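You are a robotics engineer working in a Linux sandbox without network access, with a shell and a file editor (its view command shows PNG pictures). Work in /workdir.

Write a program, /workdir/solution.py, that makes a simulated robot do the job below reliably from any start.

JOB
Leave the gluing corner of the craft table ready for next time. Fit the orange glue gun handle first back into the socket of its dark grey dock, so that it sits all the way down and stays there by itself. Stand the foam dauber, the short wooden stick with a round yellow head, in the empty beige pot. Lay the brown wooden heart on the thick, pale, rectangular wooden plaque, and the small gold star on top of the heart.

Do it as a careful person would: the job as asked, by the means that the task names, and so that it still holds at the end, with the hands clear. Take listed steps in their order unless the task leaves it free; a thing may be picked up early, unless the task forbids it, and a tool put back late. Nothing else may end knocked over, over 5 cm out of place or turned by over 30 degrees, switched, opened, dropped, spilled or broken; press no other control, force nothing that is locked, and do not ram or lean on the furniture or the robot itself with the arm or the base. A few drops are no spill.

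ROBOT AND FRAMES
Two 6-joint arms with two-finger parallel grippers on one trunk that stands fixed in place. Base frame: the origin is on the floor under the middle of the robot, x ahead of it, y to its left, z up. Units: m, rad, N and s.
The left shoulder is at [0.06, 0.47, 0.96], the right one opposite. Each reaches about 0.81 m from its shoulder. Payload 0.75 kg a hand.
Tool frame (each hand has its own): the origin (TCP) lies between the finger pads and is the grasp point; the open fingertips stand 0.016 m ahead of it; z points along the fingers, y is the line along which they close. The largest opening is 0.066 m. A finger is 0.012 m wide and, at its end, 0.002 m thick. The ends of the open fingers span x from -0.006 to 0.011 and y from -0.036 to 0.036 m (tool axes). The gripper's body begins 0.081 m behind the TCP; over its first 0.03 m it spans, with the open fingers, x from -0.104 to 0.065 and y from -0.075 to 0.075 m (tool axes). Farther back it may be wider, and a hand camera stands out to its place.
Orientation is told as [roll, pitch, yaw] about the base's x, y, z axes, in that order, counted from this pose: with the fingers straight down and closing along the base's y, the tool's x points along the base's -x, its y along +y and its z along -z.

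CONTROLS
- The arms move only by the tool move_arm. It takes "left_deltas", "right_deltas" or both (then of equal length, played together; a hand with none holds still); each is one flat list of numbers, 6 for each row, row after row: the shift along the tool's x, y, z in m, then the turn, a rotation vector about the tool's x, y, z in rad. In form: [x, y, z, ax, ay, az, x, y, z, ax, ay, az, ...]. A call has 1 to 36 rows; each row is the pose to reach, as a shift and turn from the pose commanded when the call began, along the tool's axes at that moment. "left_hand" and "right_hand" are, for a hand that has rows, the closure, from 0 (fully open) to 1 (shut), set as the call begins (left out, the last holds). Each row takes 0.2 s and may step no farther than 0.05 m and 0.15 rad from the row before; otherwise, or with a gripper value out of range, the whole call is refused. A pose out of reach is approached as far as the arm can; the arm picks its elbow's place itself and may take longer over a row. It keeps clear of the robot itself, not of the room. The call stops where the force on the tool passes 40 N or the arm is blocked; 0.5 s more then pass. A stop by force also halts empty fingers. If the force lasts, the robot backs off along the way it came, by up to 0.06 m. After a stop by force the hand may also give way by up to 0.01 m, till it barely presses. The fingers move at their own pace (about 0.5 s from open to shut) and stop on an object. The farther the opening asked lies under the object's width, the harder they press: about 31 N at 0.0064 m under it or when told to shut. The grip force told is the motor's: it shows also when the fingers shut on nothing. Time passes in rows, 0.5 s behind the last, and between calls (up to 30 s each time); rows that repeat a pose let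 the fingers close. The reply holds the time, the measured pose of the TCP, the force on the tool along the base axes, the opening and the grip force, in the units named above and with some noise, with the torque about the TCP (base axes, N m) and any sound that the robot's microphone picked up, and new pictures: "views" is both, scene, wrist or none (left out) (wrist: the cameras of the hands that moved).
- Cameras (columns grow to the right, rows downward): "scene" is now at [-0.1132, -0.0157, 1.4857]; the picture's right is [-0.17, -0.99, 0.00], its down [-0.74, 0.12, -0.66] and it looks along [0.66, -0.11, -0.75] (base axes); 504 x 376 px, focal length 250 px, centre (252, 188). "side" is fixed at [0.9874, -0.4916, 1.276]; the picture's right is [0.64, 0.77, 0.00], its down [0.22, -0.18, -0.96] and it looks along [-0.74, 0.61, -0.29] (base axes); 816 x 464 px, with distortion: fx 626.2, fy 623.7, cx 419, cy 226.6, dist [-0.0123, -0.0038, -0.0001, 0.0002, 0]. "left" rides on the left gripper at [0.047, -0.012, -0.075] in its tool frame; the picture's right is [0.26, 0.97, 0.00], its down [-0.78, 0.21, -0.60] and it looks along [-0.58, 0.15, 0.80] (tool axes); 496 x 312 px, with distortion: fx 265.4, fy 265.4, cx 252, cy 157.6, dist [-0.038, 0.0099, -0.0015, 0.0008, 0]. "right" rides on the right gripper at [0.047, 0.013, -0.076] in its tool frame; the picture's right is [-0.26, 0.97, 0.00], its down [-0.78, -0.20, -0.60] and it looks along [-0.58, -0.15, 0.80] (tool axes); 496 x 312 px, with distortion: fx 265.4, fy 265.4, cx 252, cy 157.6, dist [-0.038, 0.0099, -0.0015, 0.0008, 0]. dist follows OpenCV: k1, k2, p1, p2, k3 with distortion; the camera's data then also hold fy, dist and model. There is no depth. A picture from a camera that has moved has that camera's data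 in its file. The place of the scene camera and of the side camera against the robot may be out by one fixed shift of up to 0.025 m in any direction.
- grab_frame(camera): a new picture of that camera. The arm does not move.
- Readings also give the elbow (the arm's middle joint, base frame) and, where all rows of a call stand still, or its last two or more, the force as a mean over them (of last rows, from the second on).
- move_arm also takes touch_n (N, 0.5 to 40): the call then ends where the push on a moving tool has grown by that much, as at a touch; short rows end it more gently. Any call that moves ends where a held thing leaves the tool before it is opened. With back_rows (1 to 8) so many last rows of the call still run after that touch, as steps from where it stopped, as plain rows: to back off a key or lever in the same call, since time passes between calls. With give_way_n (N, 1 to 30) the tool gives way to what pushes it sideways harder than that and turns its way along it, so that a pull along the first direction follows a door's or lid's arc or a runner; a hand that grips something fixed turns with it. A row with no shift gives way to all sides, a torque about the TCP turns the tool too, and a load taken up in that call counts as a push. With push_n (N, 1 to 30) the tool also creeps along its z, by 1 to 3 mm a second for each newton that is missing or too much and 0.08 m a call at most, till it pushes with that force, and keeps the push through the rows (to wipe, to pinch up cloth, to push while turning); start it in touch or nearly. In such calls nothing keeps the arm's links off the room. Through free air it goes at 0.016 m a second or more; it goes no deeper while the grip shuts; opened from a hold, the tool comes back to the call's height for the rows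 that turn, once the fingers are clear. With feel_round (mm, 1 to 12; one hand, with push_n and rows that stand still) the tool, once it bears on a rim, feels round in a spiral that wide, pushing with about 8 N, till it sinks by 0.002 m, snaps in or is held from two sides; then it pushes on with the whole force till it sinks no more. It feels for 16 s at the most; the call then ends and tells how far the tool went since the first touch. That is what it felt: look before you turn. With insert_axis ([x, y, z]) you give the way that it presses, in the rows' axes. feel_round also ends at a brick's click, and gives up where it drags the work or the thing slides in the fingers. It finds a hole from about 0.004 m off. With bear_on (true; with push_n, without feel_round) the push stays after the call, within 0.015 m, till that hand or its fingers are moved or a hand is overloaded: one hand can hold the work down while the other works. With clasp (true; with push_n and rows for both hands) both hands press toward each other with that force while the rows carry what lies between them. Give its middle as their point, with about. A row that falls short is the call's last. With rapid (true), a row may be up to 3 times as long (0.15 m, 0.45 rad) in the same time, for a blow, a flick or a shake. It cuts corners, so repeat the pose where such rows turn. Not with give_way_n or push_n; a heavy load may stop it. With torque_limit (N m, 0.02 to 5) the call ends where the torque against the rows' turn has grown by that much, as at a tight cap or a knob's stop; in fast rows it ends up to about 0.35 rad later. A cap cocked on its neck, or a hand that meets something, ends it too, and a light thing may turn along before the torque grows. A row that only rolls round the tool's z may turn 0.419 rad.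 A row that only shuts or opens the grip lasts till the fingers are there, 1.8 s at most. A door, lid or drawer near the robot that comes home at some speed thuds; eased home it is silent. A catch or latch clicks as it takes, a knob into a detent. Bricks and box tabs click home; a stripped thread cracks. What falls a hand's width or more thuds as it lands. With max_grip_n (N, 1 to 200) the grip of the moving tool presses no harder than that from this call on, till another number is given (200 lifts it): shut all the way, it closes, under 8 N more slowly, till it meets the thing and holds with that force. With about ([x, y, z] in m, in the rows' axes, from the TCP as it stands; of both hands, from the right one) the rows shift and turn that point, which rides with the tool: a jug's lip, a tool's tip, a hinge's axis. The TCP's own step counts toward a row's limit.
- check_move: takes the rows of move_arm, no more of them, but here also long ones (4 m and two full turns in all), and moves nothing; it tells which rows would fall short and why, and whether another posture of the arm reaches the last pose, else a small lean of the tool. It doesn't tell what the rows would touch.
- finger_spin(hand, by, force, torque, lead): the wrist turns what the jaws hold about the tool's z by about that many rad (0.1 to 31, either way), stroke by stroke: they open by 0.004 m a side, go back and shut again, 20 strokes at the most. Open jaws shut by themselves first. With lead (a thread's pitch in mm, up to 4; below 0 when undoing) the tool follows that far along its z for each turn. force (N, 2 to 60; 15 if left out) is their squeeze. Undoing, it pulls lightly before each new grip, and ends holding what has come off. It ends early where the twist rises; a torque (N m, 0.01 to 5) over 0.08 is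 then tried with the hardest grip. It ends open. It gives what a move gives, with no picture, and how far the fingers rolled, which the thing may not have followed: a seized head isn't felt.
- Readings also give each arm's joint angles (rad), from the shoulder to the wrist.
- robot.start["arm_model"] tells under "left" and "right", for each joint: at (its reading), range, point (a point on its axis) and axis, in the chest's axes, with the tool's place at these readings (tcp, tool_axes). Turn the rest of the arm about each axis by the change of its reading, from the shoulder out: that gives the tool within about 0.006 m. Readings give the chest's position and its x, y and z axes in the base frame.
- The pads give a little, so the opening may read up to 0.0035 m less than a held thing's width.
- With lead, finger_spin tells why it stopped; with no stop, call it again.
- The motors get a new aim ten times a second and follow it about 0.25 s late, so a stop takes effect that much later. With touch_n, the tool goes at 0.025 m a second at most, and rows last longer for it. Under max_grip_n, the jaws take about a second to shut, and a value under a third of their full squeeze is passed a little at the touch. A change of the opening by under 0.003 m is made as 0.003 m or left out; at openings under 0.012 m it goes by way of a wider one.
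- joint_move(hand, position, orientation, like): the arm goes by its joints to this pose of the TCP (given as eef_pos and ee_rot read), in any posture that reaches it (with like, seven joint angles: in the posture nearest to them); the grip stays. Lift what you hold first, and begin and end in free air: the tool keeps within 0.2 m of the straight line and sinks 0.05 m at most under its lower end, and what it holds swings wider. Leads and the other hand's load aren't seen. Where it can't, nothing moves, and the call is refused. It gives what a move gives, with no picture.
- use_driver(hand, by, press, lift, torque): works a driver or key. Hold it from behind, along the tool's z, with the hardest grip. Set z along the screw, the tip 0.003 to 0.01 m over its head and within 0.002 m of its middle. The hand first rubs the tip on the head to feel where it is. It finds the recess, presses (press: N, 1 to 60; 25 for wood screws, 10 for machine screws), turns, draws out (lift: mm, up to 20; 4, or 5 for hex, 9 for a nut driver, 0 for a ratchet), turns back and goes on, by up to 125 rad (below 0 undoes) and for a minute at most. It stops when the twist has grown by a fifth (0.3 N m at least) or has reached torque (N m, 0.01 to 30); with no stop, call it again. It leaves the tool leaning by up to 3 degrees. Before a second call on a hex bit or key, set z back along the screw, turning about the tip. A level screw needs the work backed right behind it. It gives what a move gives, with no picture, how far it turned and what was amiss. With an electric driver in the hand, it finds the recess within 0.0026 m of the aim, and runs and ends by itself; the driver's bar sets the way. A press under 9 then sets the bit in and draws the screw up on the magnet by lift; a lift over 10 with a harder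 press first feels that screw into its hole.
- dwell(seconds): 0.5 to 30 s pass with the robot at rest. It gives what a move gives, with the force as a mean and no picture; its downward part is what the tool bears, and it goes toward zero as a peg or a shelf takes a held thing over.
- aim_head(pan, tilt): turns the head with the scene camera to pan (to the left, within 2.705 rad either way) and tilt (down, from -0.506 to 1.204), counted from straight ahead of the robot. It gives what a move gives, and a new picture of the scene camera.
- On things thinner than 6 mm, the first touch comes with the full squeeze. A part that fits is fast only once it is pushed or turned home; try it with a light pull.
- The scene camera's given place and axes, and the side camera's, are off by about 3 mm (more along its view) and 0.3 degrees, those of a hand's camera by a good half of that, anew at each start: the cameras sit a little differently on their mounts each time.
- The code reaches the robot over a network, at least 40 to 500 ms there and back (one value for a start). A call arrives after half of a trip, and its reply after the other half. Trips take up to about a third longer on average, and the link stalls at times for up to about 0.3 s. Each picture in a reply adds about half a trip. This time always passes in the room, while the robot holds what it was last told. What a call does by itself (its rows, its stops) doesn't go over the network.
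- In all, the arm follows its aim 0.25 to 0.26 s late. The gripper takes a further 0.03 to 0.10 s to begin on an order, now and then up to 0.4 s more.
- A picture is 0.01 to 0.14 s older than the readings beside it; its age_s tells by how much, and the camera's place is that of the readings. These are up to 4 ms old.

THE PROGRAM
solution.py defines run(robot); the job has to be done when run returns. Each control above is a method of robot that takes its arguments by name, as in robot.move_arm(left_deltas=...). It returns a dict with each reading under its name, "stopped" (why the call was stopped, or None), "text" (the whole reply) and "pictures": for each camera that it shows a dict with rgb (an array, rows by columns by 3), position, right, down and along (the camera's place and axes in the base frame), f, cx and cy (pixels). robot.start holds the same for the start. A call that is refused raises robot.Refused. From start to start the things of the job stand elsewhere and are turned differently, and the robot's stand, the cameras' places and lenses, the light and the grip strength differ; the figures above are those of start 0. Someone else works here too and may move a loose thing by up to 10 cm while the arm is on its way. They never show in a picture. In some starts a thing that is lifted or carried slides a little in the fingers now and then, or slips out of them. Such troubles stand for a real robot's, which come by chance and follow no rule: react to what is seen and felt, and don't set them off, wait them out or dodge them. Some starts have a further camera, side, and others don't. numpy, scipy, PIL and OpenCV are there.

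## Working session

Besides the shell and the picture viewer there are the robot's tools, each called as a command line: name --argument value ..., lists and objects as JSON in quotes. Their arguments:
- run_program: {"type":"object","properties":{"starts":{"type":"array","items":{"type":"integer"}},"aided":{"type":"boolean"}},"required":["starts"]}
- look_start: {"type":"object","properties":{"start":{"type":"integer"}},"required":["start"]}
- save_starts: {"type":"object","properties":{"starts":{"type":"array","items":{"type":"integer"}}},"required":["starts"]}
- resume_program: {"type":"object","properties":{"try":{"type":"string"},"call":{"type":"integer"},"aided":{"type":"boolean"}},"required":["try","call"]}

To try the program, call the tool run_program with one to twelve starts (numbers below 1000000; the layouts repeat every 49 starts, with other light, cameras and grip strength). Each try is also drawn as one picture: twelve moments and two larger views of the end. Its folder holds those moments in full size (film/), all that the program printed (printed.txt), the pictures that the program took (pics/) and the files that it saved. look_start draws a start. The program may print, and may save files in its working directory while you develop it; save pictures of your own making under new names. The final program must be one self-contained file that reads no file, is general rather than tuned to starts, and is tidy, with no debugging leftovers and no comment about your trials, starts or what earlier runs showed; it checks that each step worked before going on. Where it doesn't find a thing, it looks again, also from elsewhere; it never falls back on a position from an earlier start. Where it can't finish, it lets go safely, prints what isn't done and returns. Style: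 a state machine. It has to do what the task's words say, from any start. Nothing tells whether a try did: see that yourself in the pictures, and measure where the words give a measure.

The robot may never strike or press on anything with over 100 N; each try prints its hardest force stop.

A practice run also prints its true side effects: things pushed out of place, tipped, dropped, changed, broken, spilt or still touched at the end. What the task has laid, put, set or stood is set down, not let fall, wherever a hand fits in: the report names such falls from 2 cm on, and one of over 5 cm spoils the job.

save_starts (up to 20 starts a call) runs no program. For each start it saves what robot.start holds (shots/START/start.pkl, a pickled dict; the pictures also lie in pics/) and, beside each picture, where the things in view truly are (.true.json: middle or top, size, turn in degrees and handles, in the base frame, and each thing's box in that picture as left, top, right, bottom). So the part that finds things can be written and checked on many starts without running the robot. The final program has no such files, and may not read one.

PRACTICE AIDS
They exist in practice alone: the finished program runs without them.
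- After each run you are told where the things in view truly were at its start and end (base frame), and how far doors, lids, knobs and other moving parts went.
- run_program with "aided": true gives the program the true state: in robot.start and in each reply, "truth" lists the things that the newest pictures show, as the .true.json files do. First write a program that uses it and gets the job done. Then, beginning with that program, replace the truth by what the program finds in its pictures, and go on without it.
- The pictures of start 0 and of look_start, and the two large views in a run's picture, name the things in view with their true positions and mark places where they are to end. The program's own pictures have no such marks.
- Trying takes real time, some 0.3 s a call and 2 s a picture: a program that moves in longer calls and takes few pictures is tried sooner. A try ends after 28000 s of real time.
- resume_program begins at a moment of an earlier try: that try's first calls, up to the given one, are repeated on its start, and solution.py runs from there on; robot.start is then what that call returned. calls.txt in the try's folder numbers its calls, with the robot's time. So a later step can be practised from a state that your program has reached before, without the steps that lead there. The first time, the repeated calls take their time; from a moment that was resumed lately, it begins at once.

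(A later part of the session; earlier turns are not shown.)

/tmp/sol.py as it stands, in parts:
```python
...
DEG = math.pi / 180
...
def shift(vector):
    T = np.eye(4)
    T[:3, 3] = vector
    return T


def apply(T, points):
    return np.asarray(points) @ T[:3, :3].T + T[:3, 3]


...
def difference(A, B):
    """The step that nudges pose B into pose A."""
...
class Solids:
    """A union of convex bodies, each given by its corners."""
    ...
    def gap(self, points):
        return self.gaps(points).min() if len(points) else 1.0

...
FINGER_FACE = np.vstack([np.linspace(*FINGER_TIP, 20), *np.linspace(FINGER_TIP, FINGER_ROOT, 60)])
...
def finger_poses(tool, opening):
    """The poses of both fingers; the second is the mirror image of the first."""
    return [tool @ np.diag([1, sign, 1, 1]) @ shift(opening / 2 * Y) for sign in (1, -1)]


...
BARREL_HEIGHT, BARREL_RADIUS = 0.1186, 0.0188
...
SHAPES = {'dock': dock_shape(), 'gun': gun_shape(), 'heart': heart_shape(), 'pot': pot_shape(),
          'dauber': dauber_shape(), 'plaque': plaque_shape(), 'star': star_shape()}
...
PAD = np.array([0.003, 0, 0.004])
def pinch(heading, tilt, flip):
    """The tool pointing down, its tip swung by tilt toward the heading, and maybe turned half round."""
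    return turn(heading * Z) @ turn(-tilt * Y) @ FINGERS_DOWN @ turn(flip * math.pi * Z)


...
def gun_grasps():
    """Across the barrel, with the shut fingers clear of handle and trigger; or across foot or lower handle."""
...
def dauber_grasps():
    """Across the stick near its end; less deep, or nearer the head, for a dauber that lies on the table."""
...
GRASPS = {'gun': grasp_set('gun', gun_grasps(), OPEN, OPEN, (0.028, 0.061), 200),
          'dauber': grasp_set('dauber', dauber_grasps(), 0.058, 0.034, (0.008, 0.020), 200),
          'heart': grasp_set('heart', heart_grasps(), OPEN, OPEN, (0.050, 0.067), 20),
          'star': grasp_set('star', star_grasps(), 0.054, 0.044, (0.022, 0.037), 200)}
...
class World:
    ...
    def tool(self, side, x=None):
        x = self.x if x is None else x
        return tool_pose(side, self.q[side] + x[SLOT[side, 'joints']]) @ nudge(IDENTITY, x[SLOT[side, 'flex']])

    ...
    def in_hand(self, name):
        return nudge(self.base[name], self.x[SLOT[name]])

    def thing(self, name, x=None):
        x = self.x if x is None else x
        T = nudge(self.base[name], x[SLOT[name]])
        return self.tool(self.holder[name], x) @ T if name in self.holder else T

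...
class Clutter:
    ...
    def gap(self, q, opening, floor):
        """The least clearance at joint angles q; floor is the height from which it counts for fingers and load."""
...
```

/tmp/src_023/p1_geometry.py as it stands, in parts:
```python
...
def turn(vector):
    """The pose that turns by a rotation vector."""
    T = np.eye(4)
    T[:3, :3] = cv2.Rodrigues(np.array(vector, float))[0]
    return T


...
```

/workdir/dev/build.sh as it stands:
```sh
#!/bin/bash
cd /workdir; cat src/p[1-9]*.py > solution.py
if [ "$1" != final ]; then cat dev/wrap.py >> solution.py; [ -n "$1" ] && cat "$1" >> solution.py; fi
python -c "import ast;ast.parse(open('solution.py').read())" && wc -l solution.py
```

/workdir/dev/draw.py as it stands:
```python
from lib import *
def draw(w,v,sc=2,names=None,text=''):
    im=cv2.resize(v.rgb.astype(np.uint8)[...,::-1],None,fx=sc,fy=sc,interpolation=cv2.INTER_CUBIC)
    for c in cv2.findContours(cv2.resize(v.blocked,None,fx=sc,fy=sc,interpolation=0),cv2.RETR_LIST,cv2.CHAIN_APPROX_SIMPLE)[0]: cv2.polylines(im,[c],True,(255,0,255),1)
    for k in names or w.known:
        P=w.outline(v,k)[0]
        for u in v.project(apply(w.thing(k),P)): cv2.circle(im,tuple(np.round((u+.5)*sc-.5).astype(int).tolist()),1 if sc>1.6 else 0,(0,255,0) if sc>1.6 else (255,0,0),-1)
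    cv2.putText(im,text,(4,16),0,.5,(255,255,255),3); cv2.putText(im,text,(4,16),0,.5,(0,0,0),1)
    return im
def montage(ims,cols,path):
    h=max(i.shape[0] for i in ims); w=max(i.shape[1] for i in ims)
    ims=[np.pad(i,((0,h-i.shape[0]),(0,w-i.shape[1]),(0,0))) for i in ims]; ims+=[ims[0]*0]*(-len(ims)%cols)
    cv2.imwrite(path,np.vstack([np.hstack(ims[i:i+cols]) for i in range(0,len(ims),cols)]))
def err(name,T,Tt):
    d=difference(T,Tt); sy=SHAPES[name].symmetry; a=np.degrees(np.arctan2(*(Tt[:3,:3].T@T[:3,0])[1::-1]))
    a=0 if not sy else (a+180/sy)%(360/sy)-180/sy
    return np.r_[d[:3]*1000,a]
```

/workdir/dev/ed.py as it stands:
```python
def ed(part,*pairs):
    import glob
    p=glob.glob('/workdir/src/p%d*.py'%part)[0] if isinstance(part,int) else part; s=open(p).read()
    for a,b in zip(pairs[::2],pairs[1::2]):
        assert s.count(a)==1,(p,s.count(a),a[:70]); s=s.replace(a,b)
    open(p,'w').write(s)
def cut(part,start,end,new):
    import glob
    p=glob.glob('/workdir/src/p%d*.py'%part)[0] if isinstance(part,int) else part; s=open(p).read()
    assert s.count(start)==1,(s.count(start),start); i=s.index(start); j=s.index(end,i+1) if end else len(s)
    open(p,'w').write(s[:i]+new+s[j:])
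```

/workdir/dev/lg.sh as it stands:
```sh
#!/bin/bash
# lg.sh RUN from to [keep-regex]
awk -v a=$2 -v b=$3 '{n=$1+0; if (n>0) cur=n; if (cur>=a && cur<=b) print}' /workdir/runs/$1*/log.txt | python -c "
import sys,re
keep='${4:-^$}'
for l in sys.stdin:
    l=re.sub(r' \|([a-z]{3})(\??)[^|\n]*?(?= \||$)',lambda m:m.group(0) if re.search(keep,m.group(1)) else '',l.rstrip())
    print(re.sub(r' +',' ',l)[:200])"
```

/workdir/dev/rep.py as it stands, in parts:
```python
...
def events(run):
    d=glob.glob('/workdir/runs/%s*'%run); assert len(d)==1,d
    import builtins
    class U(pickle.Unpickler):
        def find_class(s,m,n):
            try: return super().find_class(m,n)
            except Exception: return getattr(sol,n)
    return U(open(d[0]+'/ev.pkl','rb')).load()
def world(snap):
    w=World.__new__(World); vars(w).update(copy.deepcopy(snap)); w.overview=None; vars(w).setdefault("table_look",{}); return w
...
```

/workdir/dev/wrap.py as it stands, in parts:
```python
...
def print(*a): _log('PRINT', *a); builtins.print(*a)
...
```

View /workdir/runs/025_start69/film.png

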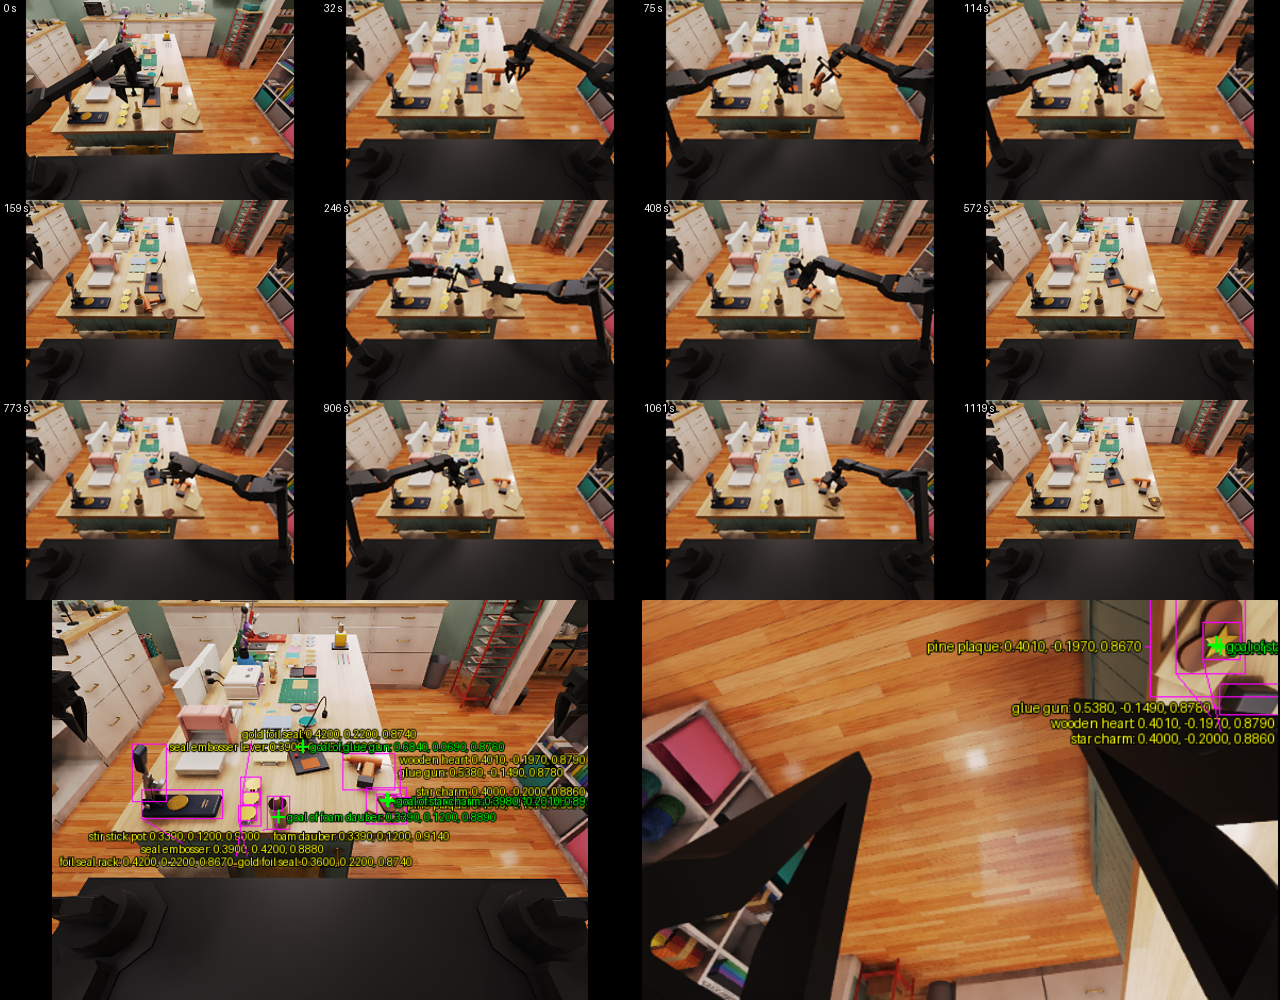

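```bash
cd /workdir; dev/lg.sh 025_start69 50 98 'gun|doc'; cd dev; export PYTHONPATH=.:$PYTHONPATH; python - <<'EOF'
from rep import *
ev=events('025_start69')
for e in ev:
    if e[0]=='call' and e[1] in (53,56,70,71,72,73,74,75,88):
        print(e[1],[(t['name'],t.get('centre',t.get('top')),t['yaw'],t.get('tilt')) for t in e[4].get('truth',[]) if t['name'] in('glue gun','glue dock','wooden heart')], len(e[3].get('right_deltas',e[3].get('left_deltas',[])))//6)
EOF
```

```text
 50 t135 l to [412.4 -84. 977.7] err [-0.1 -0.4 1.1] 0.6deg F [-8 12 4] w 66.0
GRIP (216s) gun
 51 fingers left -> 37.3 force 33.1 ([0.431, -0.098, 0.928], -126.0, 0)
 52 t140 l to [ 412.9 -84.3 1003.1] err [ 0.2 -0.2 -13.5] 1.1deg F [ 0 -1 -12] w 37.3
CARRY (225s) gun
 STOPPED stopped in row 5 (left hand): the held thing left the tool; the commanded pose is now the measured one
 53 t142 l to [ 425.6 -80.2 1037.5] err [-157.5 -129.9 -1.3] 33.2deg F [ 7 -15 1] w 0.0
PRINT CARRY: the left arm was stopped: stopped in row 5 (left hand): the held thing left the tool; the commanded pose is now the measured one
RECOVER (228s) gun
 54 fingers left -> 66.0 force 0.0 ([0.4, 0.04, 0.878], -71.0, 89)
 55 t149 l to [ 374.2 -46.7 1124. ] err [-4. 1.9 4.1] 0.9deg F [ 5 -13 -2] w 66.0
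PLAN (237s) gun
SEARCH (237s) gun
 57 t158 l to [ 304.2 479.8 1200. ] err [-0.2 9.3 4.4] 1.9deg F [ 8 -1 3] w 66.0
 58 SEE scene 18.4s |DOC 99 84 99 d0.1,0.1 |GUN 88 82 94 new [431.9 -24.8 875. ] |HEA 99 94 99 d33.9,10.5 |POT 96 86 91 d0.6,0.2 |DAU 79 89 74 d0.1,0.0 |PLA 99 78 99 d0.1,0.0 |STA 99 79 68 d0.2,0.1
 59 t179 l to [ 354.1 224.6 1079.8] err [0.4 1.7 5.6] 1.5deg F [2 0 7] w 66.0
 60 SEE left 0.3s |doc 82 86 89 d0.2,0.1 |GUN 73 75 81 d0.3,0.3
PLAN (297s) gun
 leg gun right relay to [443.8 -88.1 875. ] z-axis [ 1. -0.3 0. ] tilt 32 at [-1. 6.7 44.6] roll -0 q [0.78, 0.81, 0.99, 0.55, 1.13, -1.29]
REACH (309s) gun
 61 t193 l to [ 310.7 480. 1191.8] err [ 6.2 9.6 -3.7] 1.5deg F [-3 1 -2] w 66.0
 62 t198 r to [ 430.6 -19.1 1019.8] err [-1.4 2.3 -7.8] 1.1deg F [-20 -18 -8] w 66.0
 63 SEE right 7.3s |doc 26 69 80 d0.3,0.0 |GUN 63 74 99 d2.1,0.7
 64 t207 r to [426.8 0.1 946.3] err [ 0.3 -1.7 0.3] 0.4deg F [ 1 -1 4] w 66.0
 65 SEE right 0.1s |doc 30 89 85 d0.2,0.1 |GUN 63 75 99 d0.5,0.2
 66 t211 r to [422. 10.8 907.9] err [-0.8 -1. -2.4] 0.2deg F [-9 -9 1] w 66.0
 67 SEE right 0.2s |doc 19 94 99 d0.2,0.0 |GUN 58 76 86 d0.1,0.1
 68 t214 r to [421.2 16.9 889.9] err [ 0.1 -0.1 -2.2] 0.5deg F [-16 -16 0] w 66.0
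 69 t216 r to [420.9 21.5 888.3] err [0.5 2.2 4.9] 0.6deg F [ 1 -1 4] w 66.0
 70 t218 r to [420.4 19.9 883.9] err [-0.1 0.6 0.5] 0.2deg F [1 1 5] w 66.0
GRIP (371s) gun
 71 fingers right -> 46.5 force 33.0 ([0.402, 0.041, 0.878], -70.0, 89)
 72 t223 r to [420.3 19.6 914.6] err [-0.2 -0.4 -6.6] 0.5deg F [ 1 1 -10] w 46.5
CARRY (380s) gun
 74 t231 r to [482.6 -90.6 925.5] err [-5.3 6.3 3.7] 1.3deg F [-2 3 7] w 45.9
LOWER (399s) gun
 75 t236 l to [ 391.2 59.6 1026.2] err [-3.6 -2. -0. ] 1.2deg F [0 2 5] w 66.0
 76 SEE left 0.7s |doc? 61 15 20 d0.2,0.0 |GUN? 44 11 0 d0.1,0.0
 77 SEE right 0.1s |doc? 10 23 59 d0.1,0.0 |GUN? 52 25 0 d0.8,0.1
 77 HOLD 0.11 -> 0.90 d20.0,32.3 2.4s ERR [54.9 17.3 0.7] yaw -179 tilt [49.9 -0.5] 119
 79 t250 r to [ 492.5 -105.6 899.3] err [ 2.7 -6.5 -5.4] 1.1deg F [1 0 3] w 45.2
 80 t252 r to [490.1 -99.3 904.1] err [ 0.5 -0.1 -0.7] 0.3deg F [-1 -2 -8] w 45.2
 81 SEE left 1.6s |doc? 62 17 24 d0.0,0.0 |GUN 50 78 93 d4.8,6.4
 82 SEE right 0.2s |GUN 70 68 99 d2.3,2.2
 82 HOLD 0.64 -> 0.80 d2.9,1.2 1.7s ERR [61.7 20.9 -0. ] yaw -138 tilt [ 56. -12.1] 91
 83 t260 r to [492.3 -98.7 898.6] err [-0.4 1.5 0.3] 0.5deg F [0 0 3] w 45.2
 84 SEE left 1.2s |doc? 62 18 24 d0.0,0.0 |GUN 55 73 95 d0.8,0.6
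 85 SEE right 0.1s |doc? 11 17 99 d0.2,0.0 |GUN 69 90 76 d0.5,0.2
 85 HOLD 0.77 -> 0.77 d0.0,0.0 0.0s ERR [62.4 20. 0.5] yaw -7 tilt [56.5 -9.2] 88
 86 t266 r to [ 491.9 -100.8 893.4] err [-0.6 -0.9 0.1] 0.2deg F [ -8 -14 2] w 45.2
 87 t268 r to [493.5 -99.3 891.8] err [1. 0.6 3.5] 0.6deg F [ -8 -15 4] w 45.2
RELEASE (487s) gun
 88 fingers right -> 66.0 force 0.0 ([0.513, -0.085, 0.878], -160.0, 88)
 89 t274 r to [476.8 -94.6 929. ] err [1.9 0.7 7.8] 1.2deg F [10 14 -7] w 66.0
 90 t276 r to [448.5 -88.5 964.5] err [0.5 0.9 1.7] 0.7deg F [ 9 15 -6] w 66.0
 91 SEE left 7.1s |doc? 61 19 25 d0.3,0.0 |GUN 84 77 98 d12.9,5.7
 92 SEE right 0.1s |GUN? 13 50 59 d0.1,0.0
PLAN (518s) gun
SEARCH (518s) gun
 93 t291 r to [ 298.8 -469. 1202.6] err [-5.8 1. 6.8] 1.8deg F [ 4 1 -5] w 66.0
 94 t294 l to [ 481.3 168.6 1060.8] err [ 1.9 0.9 -3.6] 0.6deg F [-15 4 -6] w 66.0
 95 SEE left 2.1s |DOC 98 80 91 d66.2,16.2 |gun 64 84 98 d0.5,0.2
 96 t301 l to [ 467.6 6.8 1050.4] err [-1.3 -5.8 15.7] 2.9deg F [-4 7 2] w 66.0
 97 SEE left 0.9s |DOC 89 69 89 d0.2,0.2 |gun 31 66 99 d0.3,0.1
PLAN (545s) gun
 push right [[ 567.8 152.1 -809. ]
 [ 622.1 -103.5 887.2]] [-54.5 7.2 0. ]
PUSH (547s) gun
 98 t310 l to [ 305.9 479.6 1191.3] err [ 1.5 9.2 -4. ] 1.9deg F [14 -1 11] w 66.0
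53 [('glue gun', [0.4, 0.04, 0.878], -71.0, 89), ('glue dock', [0.62, 0.05, 0.876], -90.0, None), ('wooden heart', [0.317, -0.039, 0.865], 163.0, 0)] 15
56 [('glue gun', [0.4, 0.04, 0.878], -71.0, 89), ('glue dock', [0.62, 0.05, 0.876], -90.0, None), ('wooden heart', [0.317, -0.039, 0.865], 163.0, 0)] 18
70 [('glue gun', [0.4, 0.04, 0.878], -71.0, 89), ('glue dock', [0.62, 0.05, 0.876], -90.0, None), ('wooden heart', [0.317, -0.039, 0.865], 163.0, 0)] 5
71 [('glue gun', [0.402, 0.041, 0.878], -70.0, 89), ('glue dock', [0.62, 0.05, 0.876], -90.0, None), ('wooden heart', [0.317, -0.039, 0.865], 163.0, 0)] 5
72 [('glue gun', [0.403, 0.036, 0.896], 109.0, 110), ('glue dock', [0.62, 0.05, 0.876], -90.0, None), ('wooden heart', [0.317, -0.039, 0.865], 163.0, 0)] 11
73 [('glue gun', [0.436, -0.043, 0.923], 47.0, 147), ('glue dock', [0.62, 0.05, 0.876], -90.0, None), ('wooden heart', [0.317, -0.039, 0.865], 163.0, 0)] 13
74 [('glue gun', [0.492, -0.079, 0.905], -4.0, 119), ('glue dock', [0.676, 0.066, 0.876], -76.0, None), ('wooden heart', [0.317, -0.039, 0.865], 163.0, 0)] 13
75 [('glue gun', [0.492, -0.079, 0.904], -3.0, 119), ('glue dock', [0.676, 0.066, 0.876], -76.0, None), ('wooden heart', [0.317, -0.039, 0.865], 163.0, 0)] 21
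88 [('glue gun', [0.513, -0.085, 0.878], -160.0, 88), ('glue dock', [0.684, 0.069, 0.876], -73.0, None), ('wooden heart', [0.317, -0.039, 0.865], 163.0, 0)] 5
```

```bash
cd /workdir; grep -n "def gun_shape" -A32 src/p2_shapes.py; sed -n 228,292p src/p2_shapes.py; sed -n 323,332p src/p2_shapes.py; cat dev/x_drop.py
```

```text
125:def gun_shape():
126-    """Origin under the middle of the foot, x toward the nozzle."""
127-    shape, z = Shape(), BARREL_HEIGHT
128-    shape.box((-0.025, -0.015, 0), (0.025, 0.015, 0.030), (8, 6, 4), 0.003)
129-    shape.box((-0.0186, -0.0128, 0.028), (0.0168, 0.0128, z), (0, 0, 12), 0.007)
130-    shape.rod((-0.0398, 0, z), (0.0703, 0, z), BARREL_RADIUS, 16, (24, 24), 0.003)
131-    shape.box((0.027, -0.006, 0.060), (0.036, 0.006, 0.100))
132-    shape.cone([(0.0703, 0, z - 0.0025), (0.0971, 0, z - 0.0147)], (0.0122, 0.0013), 8)
133-    shape.rod((-0.085, 0, z), (-0.040, 0, z), 0.0055)
134-    on_axis = np.linspace((-0.03, 0, z), (0.06, 0, z), 12)
135-    shape.spots('orange', on_axis + 0.011 * np.tile(circle(X, 4), (3, 1)), 0.035)
136-    shape.spots('orange', [(0, 0, h) for h in np.linspace(0.045, 0.09, 4)], 0.03)
137-    shape.spots('dark', [(x, y, 0.015) for x in (-0.017, 0, 0.017) for y in (-0.007, 0.007)], 0.025)
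138-    shape.spots('copper', np.linspace((0.077, 0, z - 0.0055), (0.085, 0, z - 0.009), 3), 0.016)
139-    shape.rests += [shift(0.015 * Z) @ turn(sign * 88 * DEG * X) for sign in (1, -1)]
140-    shape.props += [turn(tilt * DEG * Y) @ shift(-edge * X) for tilt, edge in ((55, 0.024), (-62, -0.024))]
141-    return shape.finish()
142-
143-
144-def dock_shape():
145-    """Origin on the table under the middle of the socket, x toward the drip pad."""
146-    shape = Shape()
147-    shape.box((-0.0615, -0.0603, 0), (0.1403, 0.0603, 0.0115), (20, 12, 0), 0.003)
148-    shape.box((-0.0322, -0.0218, 0.004), (0.0322, 0.0218, SOCKET_RIM), (8, 6, 4), 0.003)
149-    shape.box((0.045, -0.053, 0.010), (0.075, -0.030, 0.026))
150-    shape.outline(rectangle(-0.0295, 0.0295, 0.019)[::-1], SOCKET_RIM, 0.007)
151-    shape.outline(rectangle(0.067, 0.130, 0.030), 0.015, 0.008)
152-    shape.spots('orange', grid((0.08, -0.018), (0.12, 0.018), 0.018) + 0.015 * Z)
153-    shape.spots('grey', [(x, y, 0.013) for x in (-0.05, -0.01, 0.03, 0.09, 0.125) for y in (-0.046, 0.046)])
154-    shape.spots('black', [(x, 0, SOCKET_RIM) for x in (-0.015, 0, 0.015)])
155-    return shape.finish()
156-
157-

# The table's fittings, in the dock's frame: the corner of its top, the racks with cards and seals,
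# and the spaces of the tall tools and of the dock's cord.
TABLE_EDGES = np.array([0.32, 0.30])
CORNER = Solids([corners((-0.14, -0.21, -1), (*TABLE_EDGES, 1))], 1.0)
TABLE_RIMS = [np.linspace((*TABLE_EDGES, 0), (*TABLE_EDGES, 0) - 0.5 * axis, 20) for axis in (X, Y)]
RACKS = [corners((-0.3, -0.2, -0.1), (0.045, -0.075, 0.016)), corners((0.11, -0.195, -0.1), (0.29, -0.145, 0.016))]
FITTINGS = Solids(RACKS + [corners((-0.6, -1.0, -0.1), (0.36, -0.33, 0.25)),
                           corners((-0.5, -0.1, -0.1), (-0.08, 0.1, 0.11))], 1.0)

# ---------------------------------------------------------------------------------- grasps

# Tool poses in a thing's frame, their costs, and the shifts from which the fingers slide in level;
# the openings to come and to go with; the range of widths that a good hold reads; and the squeeze.
Grasps = namedtuple('Grasps', 'poses costs entries opening release widths force')
PAD = np.array([0.003, 0, 0.004])


def pinch(heading, tilt, flip):
    """The tool pointing down, its tip swung by tilt toward the heading, and maybe turned half round."""
    return turn(heading * Z) @ turn(-tilt * Y) @ FINGERS_DOWN @ turn(flip * math.pi * Z)


def flat_pinch(point, heading, tilt, flip, thickness):
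    """A pinch of a flat thing, and how far its fingers reach back and ahead of the point within that thickness.

    The lowest corners of the fingertips are at the height of the point.
    """
    tool = pinch(heading, tilt, flip)
    face = apply(tool, FINGER_FACE)
    lowest = face[:, 2].min()
    along = face[face[:, 2] < lowest + thickness] @ (math.cos(heading), math.sin(heading), 0)
    return shift(point - lowest * Z) @ tool, along.min(), along.max()


def gun_grasps():
    """Across the barrel, with the shut fingers clear of handle and trigger; or across foot or lower handle."""
    keep_off = Solids([SHAPES['gun'].solids.frames[k] for k in (1, 3)], 1.0)
    rolls = [0] + [sign * roll for roll in (12, 24, 36, 48, 60, 72, 78, 84, 90, 102) for sign in (1, -1)]
    for x, pitch, roll, flip in itertools.product(np.arange(-0.03, 0.061, 0.01), range(-70, 71, 10), rolls, (0, 1)):
        on_barrel = shift((x, 0, BARREL_HEIGHT)) @ turn(roll * DEG * X)
        tool = on_barrel @ pinch(0, pitch * DEG, flip) @ shift(-PAD + 0.002 * Z)
        if all(keep_off.gap(apply(T, FINGER_FACE)) > 0 for T in finger_poses(tool, 2 * BARREL_RADIUS)):
            yield tool, ((x - 0.01) / 0.03) ** 2 + (pitch / 55) ** 2 + min((roll / 30) ** 2, 3) + 0.3 * flip, 0 * X
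    for heading, tilt, flip in itertools.product((90, -90), range(36, 145, 6), (0, 1)):
        tool = pinch(heading * DEG, tilt * DEG, flip) @ shift(-PAD - 0.002 * Z)
        cost = ((tilt - 90) / 45) ** 2 + 0.3 * flip
        for skew in (0, -10, 10, -20, 20):
            yield shift(0.016 * Z) @ turn(skew * DEG * Y) @ tool, cost + 7 + abs(skew) / 8, 0 * X
        if tilt >= 80:
            yield shift((-0.001, 0, 0.045)) @ tool, cost + 5, 0 * X


def dauber_grasps():
    """Across the stick near its end; less deep, or nearer the head, for a dauber that lies on the table."""
    for heading, tilt, flip in itertools.product(range(0, 360, 15), range(0, 141, 10), (0, 1)):
        tool, cost = pinch(heading * DEG, tilt * DEG, flip) @ shift(-PAD), min(((tilt - 10) / 35) ** 2, 4) + 0.6 * flip
        if tilt <= 80:
            yield shift(0.088 * Z) @ tool @ shift(-0.002 * Z), cost, 0 * X
        if tilt >= 30:
            yield shift(0.088 * Z) @ tool @ shift(-0.006 * Z), cost + 1, 0 * X
            yield shift(0.055 * Z) @ tool @ shift(-0.005 * Z), cost + 1, 0 * X


def heart_grasps():


GRASPS = {'gun': grasp_set('gun', gun_grasps(), OPEN, OPEN, (0.028, 0.061), 200),
          'dauber': grasp_set('dauber', dauber_grasps(), 0.058, 0.034, (0.008, 0.020), 200),
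          'heart': grasp_set('heart', heart_grasps(), OPEN, OPEN, (0.050, 0.067), 20),
          'star': grasp_set('star', star_grasps(), 0.054, 0.044, (0.022, 0.037), 200)}



# drops the thing once: DROPS[start key] = (thing, nth grip, rows sent after that grip)
def _key(job): return int(abs(job._start['left_eef_pos'][0]) * 1e4)
_send0 = Driver.send; _D = {'grips': 0, 'rows': 0, 'done': False, 'was': False}
def _send(self, side, aims, **o):
    name, nth, rows = DROP[0]
    held = self.world.holder.get(name) == side
    if held and not _D['was']: _D['grips'] += 1; _D['rows'] = 0
    _D['was'] = name in self.world.holder
    if held and not _D['done'] and _D['grips'] == nth:
        if _D['rows'] + len(aims) > rows and len(aims) > 1:
            k = max(rows - _D['rows'], 1); _D['done'] = True; _log('  DROP')
            _send0(self, side, aims[:k])
            try: _send0(self, side, list(aims[k:k + 3]) or [aims[-1]], **{side + '_hand': 0.0})
            finally: _send0(self, side, [self.aim[side]] * 3, **{side + '_hand': 1.0})
            _log('  truth', *truth({'gun': 'glue gun', 'dauber': 'foam', 'heart': 'heart', 'star': 'star'}[name]))
            return _send0(self, side, [self.aim[side]])
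        _D['rows'] += len(aims)
    return _send0(self, side, aims, **o)
Driver.send = _send; DROP = []
def ONLY(job):
    import os
    n = int(os.path.basename(os.getcwd()).split('start')[-1]) if 'start' in os.getcwd() else None
    if n is None:
        import glob
        p = np.array(_EV[0][2]['left_eef_pos']); n = min(PLAN, key=lambda s: norm(np.array(pickle.load(open('/workdir/shots/%d/start.pkl' % s, 'rb'))['left_eef_pos']) - p))
    DROP.append(PLAN[n]); _log('drop plan', n, PLAN[n])
    job.given_up |= {s.thing for s in STEPS} - {PLAN[n][0]} - ({'star'} if PLAN[n][0] == 'heart' else set())
    if PLAN[n][0] == 'star': job.given_up.discard('heart')
    job.run()
```

```bash
cd /workdir/dev; export PYTHONPATH=.:$PYTHONPATH; cat > lying.py <<'EOF'
# all grips of the gun: grasp, width, and how far the estimate of the hold was corrected afterwards
from rep import *
for d in sorted(glob.glob('/workdir/runs/*/ev.pkl')):
    run=d.split('/')[-2]
    if run<'012': continue
    try: ev=events(run)
    except Exception as x: continue
    calls={e[1]:e[4] for e in ev if e[0]=='call'}
    for i,e in enumerate(ev):
        if e[0]=='state' and e[2]=='GRIP':
            try: w,dd,j=pickle.loads(e[3])
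            except Exception: continue
            if j['step']!=0: continue
            W=world(w); T=W.thing('gun')
            if T[2,2]>.8: continue
            side,g=j['leg'][:2]; n=e[1]; H0=inv(W.tool(side))@T; out=''
            for f in ev[i+1:]:
                if f[0]=='state' and f[2] in('PLAN','RELEASE'): out+=' '+f[2]; break
                if f[0]=='hold' and 'gun' in f[2]['holder']:
                    s=difference(world(f[2]).in_hand('gun'),H0); out+=' %.0f'%(norm(s[3:])/DEG)
            print(run,n,side[0],'relay' if j['leg'][2] is not None else 'direct','at',(g[:3,3]*1000).round(),'y',g[:3,1].round(1),'z',g[:3,2].round(1),'w %.1f'%(calls[n+1][side+'_grip_width']*1000),'turn:',out)
EOF
python lying.py
```

```text
017_start14 58 l direct at [ 48.  -3. 119.] y [ 0.  -0.2 -1. ] z [-0.5  0.8 -0.2] w 36.7 turn:  RELEASE
017_start16 91 l relay at [-33.  -1. 119.] y [ 0.  -0.3 -1. ] z [ 0.2  0.9 -0.3] w 36.6 turn:  RELEASE
023_start33 77 l relay at [  6.  -0. 119.] y [ 0.  -1.  -0.2] z [ 0.5  0.2 -0.8] w 36.5 turn:  1 3 2 RELEASE
024_start39 35 l relay at [ 13.   0. 120.] y [ 0.   1.  -0.2] z [-0.2 -0.2 -1. ] w 36.7 turn:  2 2 2 RELEASE
025_start60 36 r relay at [-0.  6. 14.] y [1. 0. 0.] z [ 0.  -0.7  0.7] w 51.5 turn:  3 3 3 RELEASE
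025_start60 66 r relay at [ 48.   3. 119.] y [ 0.  -0.2  1. ] z [-0.3 -0.9 -0.2] w 36.6 turn:  21 21 21 21 RELEASE
025_start63 82 l direct at [ 48.  -3. 120.] y [ 0.  -0.5 -0.9] z [-0.3  0.8 -0.5] w 36.6 turn:  4 4 4 RELEASE
025_start69 70 r relay at [-1.  7. 45.] y [1. 0. 0.] z [ 0.  -0.9  0.5] w 46.5 turn:  33 35 35 RELEASE
```

```bash
cd /workdir/dev; export PYTHONPATH=.:$PYTHONPATH; grep -h "left the tool\|slipped out" ../runs/0[12]*/log.txt | grep PRINT | sed 's/; the commanded.*//' | awk '{print $2, $9, $10,$11}' | sort | uniq -c; for f in ../runs/0[12]*/log.txt; do grep -q DROP $f || { n=$(grep -c "PRINT.*\(left the tool\|slipped out\)" $f); [ $n -gt 0 ] && echo -n "$(basename $(dirname $f)):$n:$(grep -A1 "PRINT.*\(left the tool\|slipped out\)" $f | grep RECOVER | awk '{print $3}' | tr '\n' ',') "; }; done; echo; python - <<'EOF'
from rep import *
for tilt in range(72,145,6):
    tool=shift((-0.001,0,0.045))@pinch(90*DEG,tilt*DEG,0)@shift(-PAD-0.002*Z); o=[]
    for flip in (0,1):
        tool=shift((-0.001,0,0.045))@pinch(90*DEG,tilt*DEG,flip)@shift(-PAD-0.002*Z)
        o+=[[round(1000*min(Solids([SHAPES['gun'].solids.frames[k]],1.0).gap(apply(T,FINGER_FACE)) for T in finger_poses(tool,0.0354)),1) for k in (0,3)]]
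    print(tilt,o)
print(FINGER_FACE.shape, FINGER_FACE.min(0),FINGER_FACE.max(0))
EOF
```

```text
      6 CARRY:   
      1 CARRY: in row 13
      1 CARRY: in row 4
      2 CARRY: in row 5
      1 CARRY: in row 6
      1 CARRY: in row 7
      3 CARRY: in row 8
      1 GRIP:   
      2 GRIP: in row 10
      6 GRIP: in row 11
      1 GRIP: in row 12
      2 GRIP: in row 6
      1 GRIP: in row 9
      1 LOWER:   
      1 LOWER: in row 5
      1 LOWER: in row 7
010_start0:1:heart, 013_start4:2:heart,star, 016_start11:1:gun, 016_start9:1:gun, 020_start9:2:gun,heart, 021_start11:1:heart, 021_start9:1:heart, 022_start28:1:gun, 023_start31:2:star,star, 023_start33:2:gun,star, 023_start39:1:heart, 024_start39:1:gun, 025_start60:1:gun, 025_start63:1:gun, 025_start65:1:heart, 025_start68:1:gun, 025_start69:1:gun, 
72 [[np.float64(7.5), np.float64(10.3)], [np.float64(7.2), np.float64(10.3)]]
78 [[np.float64(6.5), np.float64(10.3)], [np.float64(5.1), np.float64(10.3)]]
84 [[np.float64(4.6), np.float64(10.3)], [np.float64(3.4), np.float64(10.3)]]
90 [[np.float64(2.9), np.float64(10.3)], [np.float64(1.7), np.float64(10.3)]]
96 [[np.float64(1.3), np.float64(10.3)], [np.float64(0.2), np.float64(10.3)]]
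102 [[np.float64(-0.2), np.float64(10.3)], [np.float64(-1.2), np.float64(10.3)]]
108 [[np.float64(-1.7), np.float64(10.3)], [np.float64(-3.0), np.float64(10.3)]]
114 [[np.float64(-3.4), np.float64(10.3)], [np.float64(-4.3), np.float64(10.3)]]
120 [[np.float64(-5.0), np.float64(10.3)], [np.float64(-5.8), np.float64(10.3)]]
126 [[np.float64(-6.6), np.float64(10.3)], [np.float64(-7.6), np.float64(10.3)]]
132 [[np.float64(-7.7), np.float64(10.3)], [np.float64(-7.7), np.float64(10.3)]]
138 [[np.float64(-7.7), np.float64(10.3)], [np.float64(-7.7), np.float64(10.3)]]
144 [[np.float64(-7.7), np.float64(10.3)], [np.float64(-7.7), np.float64(10.3)]]
(140, 3) [-0.022  0.    -0.042] [0.024 0.    0.016]
```

```bash
cd /workdir/dev; export PYTHONPATH=.:$PYTHONPATH; python - <<'EOF'
from ed import *
cut(2,"def gun_grasps():","def dauber_grasps():",'''def gun_grasps():
    """Across the barrel, the foot or the lower handle, with the closing fingers clear of the parts next to that."""
    foot, handle, _, trigger = (Solids([frame], 1.0) for frame in SHAPES['gun'].solids.frames[:4])

    def clears(tool, parts, openings, margin):
        faces = np.vstack([apply(T, FINGER_FACE) for opening in openings for T in finger_poses(tool, opening)])
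        return all(part.gap(faces) > margin for part in parts)

    rolls = [0] + [sign * roll for roll in (12, 24, 36, 48, 60, 72, 78, 84, 90, 102) for sign in (1, -1)]
    for x, pitch, roll, flip in itertools.product(np.arange(-0.03, 0.061, 0.01), range(-70, 71, 10), rolls, (0, 1)):
        on_barrel = shift((x, 0, BARREL_HEIGHT)) @ turn(roll * DEG * X)
        tool = on_barrel @ pinch(0, pitch * DEG, flip) @ shift(-PAD + 0.002 * Z)
        if clears(tool, (handle, trigger), [2 * BARREL_RADIUS], 0.0):
            yield tool, ((x - 0.01) / 0.03) ** 2 + (pitch / 55) ** 2 + min((roll / 30) ** 2, 3) + 0.3 * flip, 0 * X
    for heading, tilt, flip in itertools.product((90, -90), range(36, 145, 6), (0, 1)):
        tool = pinch(heading * DEG, tilt * DEG, flip) @ shift(-PAD - 0.002 * Z)
        cost = ((tilt - 90) / 45) ** 2 + 0.3 * flip
        for skew in (0, -10, 10, -20, 20):
            yield shift(0.016 * Z) @ turn(skew * DEG * Y) @ tool, cost + 7 + abs(skew) / 8, 0 * X
        for on_handle in (shift((-0.001, 0, height)) @ tool for height in (0.045, 0.048, 0.051)):
            if clears(on_handle, (foot, trigger), (0.035, 0.06), 0.002):
                yield on_handle, cost + 5, 0 * X


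''')
EOF
cd ..; dev/build.sh; cd dev; python - <<'EOF'
from rep import *
G=GRASPS['gun']; print(len(G.poses))
for T in G.poses:
    if 0.03<T[2,3]<0.07 and T[1,2]>0: print((T[:3,3]*1000).round(),'tilt %.0f'%(90+math.asin(T[2,2])/DEG), T[0,1].round())
EOF
grep -n "class Solids" -A40 ../src/p1_geometry.py
```

```text
2352 solution.py
2150
[-1. -6. 43.] tilt 78 1.0
[-1. -6. 49.] tilt 84 -1.0
[-1. -6. 43.] tilt 84 1.0
[-1. -6. 48.] tilt 90 -1.0
[-1. -6. 44.] tilt 96 1.0
93:class Solids:
94-    """A union of convex bodies, each given by its corners."""
95-
96-    def __init__(self, bodies, spacing=0.008):
97-        planes = [np.unique(ConvexHull(body).equations.round(7), axis=0) for body in bodies]
98-        self.first = np.cumsum([0] + [len(p) for p in planes[:-1]])
99-        self.normals, self.offsets = np.hsplit(np.concatenate(planes), [3])
100-        self.frames = [self._frame(body, p, spacing) for body, p in zip(bodies, planes)]
101-        self.points = np.concatenate(self.frames)
102-        self.corners = np.concatenate(bodies)
103-
104-    @staticmethod
105-    def _frame(body, planes, spacing):
106-        """Points along the edges of one body."""
107-        on_plane = np.abs(body @ planes[:, :3].T + planes[:, 3]) < 1e-6
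108-        points = [body]
109-        for i, j in itertools.combinations(range(len(body)), 2):
110-            if (on_plane[i] & on_plane[j]).sum() >= 2:
111-                points.append(np.linspace(body[i], body[j], int(norm(body[i] - body[j]) / spacing) + 2)[1:-1])
112-        return np.concatenate(points)
113-
114-    def gaps(self, points):
115-        """How far each of the points stays outside, at least; negative inside."""
116-        return np.maximum.reduceat(self.normals @ points.T + self.offsets, self.first).min(0)
117-
118-    def gap(self, points):
119-        return self.gaps(points).min() if len(points) else 1.0
120-
121-    def hides(self, eye, points, margin=-0.0008):
122-        """Which of the points lie behind a body, grown by the margin, as seen from the eye."""
123-        length = norm(eye - points, axis=1)
124-        rate = self.normals @ unit(eye - points).T
125-        cut = -(self.normals @ points.T + self.offsets - margin) / np.where(abs(rate) < 1e-9, 1e-9, rate)
126-        enter = np.maximum.reduceat(np.where(rate <= -1e-9, cut, 0.002), self.first)
127-        leave = np.minimum.reduceat(np.where(rate > -1e-9, cut, length), self.first)
128-        return (np.maximum(enter, 0.002) < leave).any(0)
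129-
130-
131-# ---------------------------------------------------------------------------------- the arms
132-
133-SHOULDER = {'left': np.array([0.06, 0.47, 0.96]), 'right': np.array([0.06, -0.47, 0.96])}
```

```bash
cd /workdir/dev; head -40 plan5.py; echo ------; head -30 plan4.py; nproc; cat lib.py | head -40
```

```text
# legs for the things as they stand at the starts
from plan1 import *
k=int(sys.argv[1]); step=STEPS[k]
for s in eval(sys.argv[2]):
    d,W=load(s)
    if len(W)<7: continue
    for st in STEPS[:k]: W[st.thing]=W[st.support]@shift(st.seat)
    o='%2d %s:'%(s,(W[step.thing][:2,3]*100).round())
    for i in range(4):
        t=time.time(); P=CarryPlanner(mk(d,W),step); leg=P.plan()
        if leg is None: o+=' x'; break
        T=W[step.thing]@leg.grasp; c=apply(leg.grasp,PAD); end=P.end_of(leg,leg.grasp) if 0 else None
        o+=' | %s x%3.0f z%3.0f tilt%3.0f roll%3.0f q3 %.2f'%(leg.side[0],c[0]*1000,c[2]*1000,math.acos(-T[2,2])/DEG,math.asin(T[2,1])/DEG,joint_angles(leg.side,T)[2])
        if leg.stop is None: break
        W[step.thing]=leg.stop; o+=' -> %s'%(leg.stop[:2,3]*100).round()
    print(o,flush=True)
------
# planner coverage: plan4.py STEP mode(up|lie) stride per
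from plan1 import *
k=int(sys.argv[1]); step=STEPS[k]; mode=sys.argv[2]; rng=np.random.default_rng(int(os.environ.get('R',1))); out=Counter(); bad=[]; ts=[]; edge=[]
for s in range(int(os.environ.get('F',0)),40,int(sys.argv[3])):
    d,W0=load(s)
    if len(W0)<7: continue
    for st in STEPS[:k]: W0[st.thing]=W0[st.support]@shift(st.seat)
    for j in range(int(sys.argv[4])):
        W=dict(W0); sh=SHAPES[step.thing]
        if mode=='lie' or j:
            for _ in range(300):
                a=rng.uniform(0,7)
                if mode=='lie':
                    u=rng.uniform(0,1)**2; p=W0[step.thing][:3,3]*(1-u)+W0[step.support][:3,3]*u+rng.normal(0,.04,3); p[2]=TABLE
                    W[step.thing]=shift(p)@turn(a*Z)@sh.rests[rng.integers(1,len(sh.rests))]
                else: W[step.thing]=nudge(W0[step.thing],np.r_[rng.uniform(.03,.1)*np.array([math.cos(a),math.sin(a)]),0,0,0,rng.uniform(-.4,.4)])
                if clear(W,step.thing,.004 if mode=='lie' else .012): break
            else: continue
        r=''; W1=dict(W); info=[]
        for i in range(5):
            t=time.time(); P=CarryPlanner(mk(d,W),step); leg=P.plan(); ts.append(time.time()-t)
            if leg is None:
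                r+='x' if P.plan_push() is None else 'p'; break
            r+=leg.side[0].upper() if W[step.thing][2,2]>.9 else leg.side[0]
            if leg.stop is None: break
            W[step.thing]=leg.stop; L=apply(inv(W['dock']),leg.stop[:3,3]); edge.append((TABLE_EDGES-L[:2]).min()); info.append(round(edge[-1]*100))
        out[r]+=1; m=apply(W1[step.thing],sh.middle)
        if r[-1] in 'xp' or len(r)>3 or os.environ.get('V'): print(s,r,info,m[:2],'axis',W1[step.thing][:2,2].round(1),'%.0fs'%ts[-1],flush=True); bad.append((s,W1))
print(dict(out),'time',np.percentile(ts,[50,90,100]).round(1),'edge',np.percentile(edge or [0],[0,10,50]))
pickle.dump(bad,open('/tmp/bad_%s_%s.pkl'%(k,mode),'wb'))
2
import sys,pickle,json,glob,os,time,types
sys.dont_write_bytecode=True
def source(upto=9): return ''.join(open(f).read() for f in sorted(glob.glob('/workdir/src/p[1-%d]*.py'%upto)))
open('/tmp/sol.py','w').write(source()); sys.path.insert(0,'/tmp')
import sol; from sol import *
np.set_printoptions(precision=3,suppress=True,linewidth=200)
NAMES={'gun':'glue gun','dock':'glue dock','dauber':'foam dauber','pot':'stir stick pot','heart':'wooden heart','plaque':'pine plaque','star':'star charm'}
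def truth_poses(things):
    T={t['name']:t for t in things}; o={}
    for k,n in NAMES.items():
        if n not in T: continue
        t=T[n]; c=np.array(t.get('centre',t.get('top'))); a=math.radians(t['yaw']); z=t['foot_top_z'][0] if k!='dock' else .86
        if k in('gun','dock'): a-=math.pi/2
        o[k]=shift(np.r_[c[:2],z])@turn(a*Z)@shift({'gun':-.0065*X,'star':-.0015*Y}.get(k,0*X))
    return o
def load(s):
    d=pickle.load(open(f'/workdir/shots/{s}/start.pkl','rb')); th=[]
    for f in glob.glob(f'/workdir/shots/{s}/pics/*.true.json'): th+=json.load(open(f))['things']
    return d,truth_poses(th)
```

```bash
cd /workdir/dev; export PYTHONPATH=.:$PYTHONPATH; cat plan1.py | head -30; (OMP_NUM_THREADS=1 timeout 560 python plan4.py 0 lie 2 2 > /tmp/p4_new.txt 2>&1 &) ; sleep 3; mkdir -p /tmp/old/dev; sed -e "s#/workdir/src#/tmp/src_023#; s#/tmp/sol.py#/tmp/old/sol.py#; s#sys.path.insert(0,'/tmp')#sys.path.insert(0,'/tmp/old')#" lib.py > /tmp/old/dev/lib.py; cp plan1.py plan4.py /tmp/old/dev/; cd /tmp/old/dev; OMP_NUM_THREADS=1 PYTHONPATH=. timeout 550 python plan4.py 0 lie 2 2 > /tmp/p4_old.txt 2>&1; sleep 5; echo OLD; cat /tmp/p4_old.txt; echo NEW; cat /tmp/p4_new.txt
```

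```text
# planner coverage with moved things
from lib import *
def bare(s,name):
    G=grid(*WORK_AREA,.025)+TABLE*Z; L=apply(inv(s.thing('dock')),G)
    return [np.r_[s.thing(name)[:2,3],TABLE]]+list(G[(L[:,1]<.25)&(L[:,1]>-.1)&(L[:,0]<.28)&(L[:,0]>-.03)&(FITTINGS.gaps(L)>.04)])
World.bare_spots=bare
def clear(W,n,m):
    P=apply(W[n],SHAPES[n].solids.points); L=apply(inv(W['dock']),P)
    if CORNER.gaps(L).max()>-.005 or FITTINGS.gap(L)<m: return False
    return all(min(SHAPES[o].solids.gap(apply(inv(W[o]),P)),SHAPES[n].solids.gap(apply(inv(W[n])@W[o],SHAPES[o].solids.points)))>m for o in W if o!=n)
def mk(d,W):
    w=World(d)
    for s in SIDES: w.q[s]=PARKED.copy()
    for n in W: w.put(n,W[n],NEWLY_FOUND)
    return w
if __name__=='__main__':
  k=int(sys.argv[1]); rng=np.random.default_rng(1); step=STEPS[k]; out=Counter(); bad=[]
  for s in range(40):
    d,W0=load(s)
    if len(W0)<7: continue
    for st in STEPS[:k]: W0[st.thing]=W0[st.support]@shift(st.seat)
    for mv in [None]+[step.thing]*int(sys.argv[2])+[step.support]*(k in (1,2))*int(sys.argv[3]):
        W=dict(W0)
        if mv:
            for _ in range(100):
                a=rng.uniform(0,7); W[mv]=nudge(W0[mv],np.r_[rng.uniform(.03,.1)*np.array([math.cos(a),math.sin(a)]),0,0,0,rng.uniform(-.4,.4)])
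                if clear(W,mv,.012): break
            else: continue
        t=time.time(); leg=CarryPlanner(mk(d,W),step).plan(); r='none' if leg is None else 'relay' if leg.relay else leg.side; out[mv,r]+=1
        if leg is None: bad.append((s,mv,W)); print(s,mv,W[step.thing][:2,3],round(math.atan2(W[step.thing][1,0],W[step.thing][0,0])/DEG),W[step.support][:2,3],flush=True)
OLD
Traceback (most recent call last):
  File "/tmp/old/dev/plan4.py", line 2, in <module>
    from plan1 import *
  File "/tmp/old/dev/plan1.py", line 2, in <module>
    from lib import *
  File "/tmp/old/dev/lib.py", line 5, in <module>
    import sol; from sol import *
    ^^^^^^^^^^
  File "/tmp/old/sol.py", line 13, in <module>
    import cv2
ModuleNotFoundError: No module named 'cv2'
NEW
```

```bash
pkill -f plan4.py; cd /workdir/dev; export PYTHONPATH=.:$PYTHONPATH OMP_NUM_THREADS=1; timeout 570 python plan4.py 0 lie 2 2 > /tmp/p4_new.txt 2>&1 & cd /tmp/old/dev; timeout 570 python plan4.py 0 lie 2 2 > /tmp/p4_old.txt 2>&1; wait; echo OLD; cat /tmp/p4_old.txt; echo NEW; cat /tmp/p4_new.txt
```

```text
OLD
24 x [] [ 0.67  -0.081] axis [ 0.9 -0.5] 10s
26 p [] [ 0.604 -0.11 ] axis [-0.9 -0.4] 7s
38 x [] [ 0.686 -0.079] axis [ 0. -1.] 8s
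38 x [] [ 0.683 -0.089] axis [-0.6 -0.8] 8s
{'rL': 18, 'rlL': 1, 'rrL': 6, 'l': 2, 'rRL': 2, 'rR': 3, 'lrL': 1, 'rLL': 2, 'x': 3, 'p': 1, 'rRR': 1} time [ 2.   7.9 12. ] edge [0.04  0.115 0.14 ]
NEW
24 x [] [ 0.67  -0.081] axis [ 0.9 -0.5] 9s
26 p [] [ 0.604 -0.11 ] axis [-0.9 -0.4] 7s
38 x [] [ 0.686 -0.079] axis [ 0. -1.] 8s
38 x [] [ 0.683 -0.089] axis [-0.6 -0.8] 8s
{'rL': 18, 'rlL': 1, 'rrL': 6, 'l': 2, 'rRL': 2, 'rR': 3, 'lrL': 1, 'rLL': 2, 'x': 3, 'p': 1, 'rRR': 1} time [ 1.9  7.9 12.1] edge [0.04  0.115 0.14 ]
```

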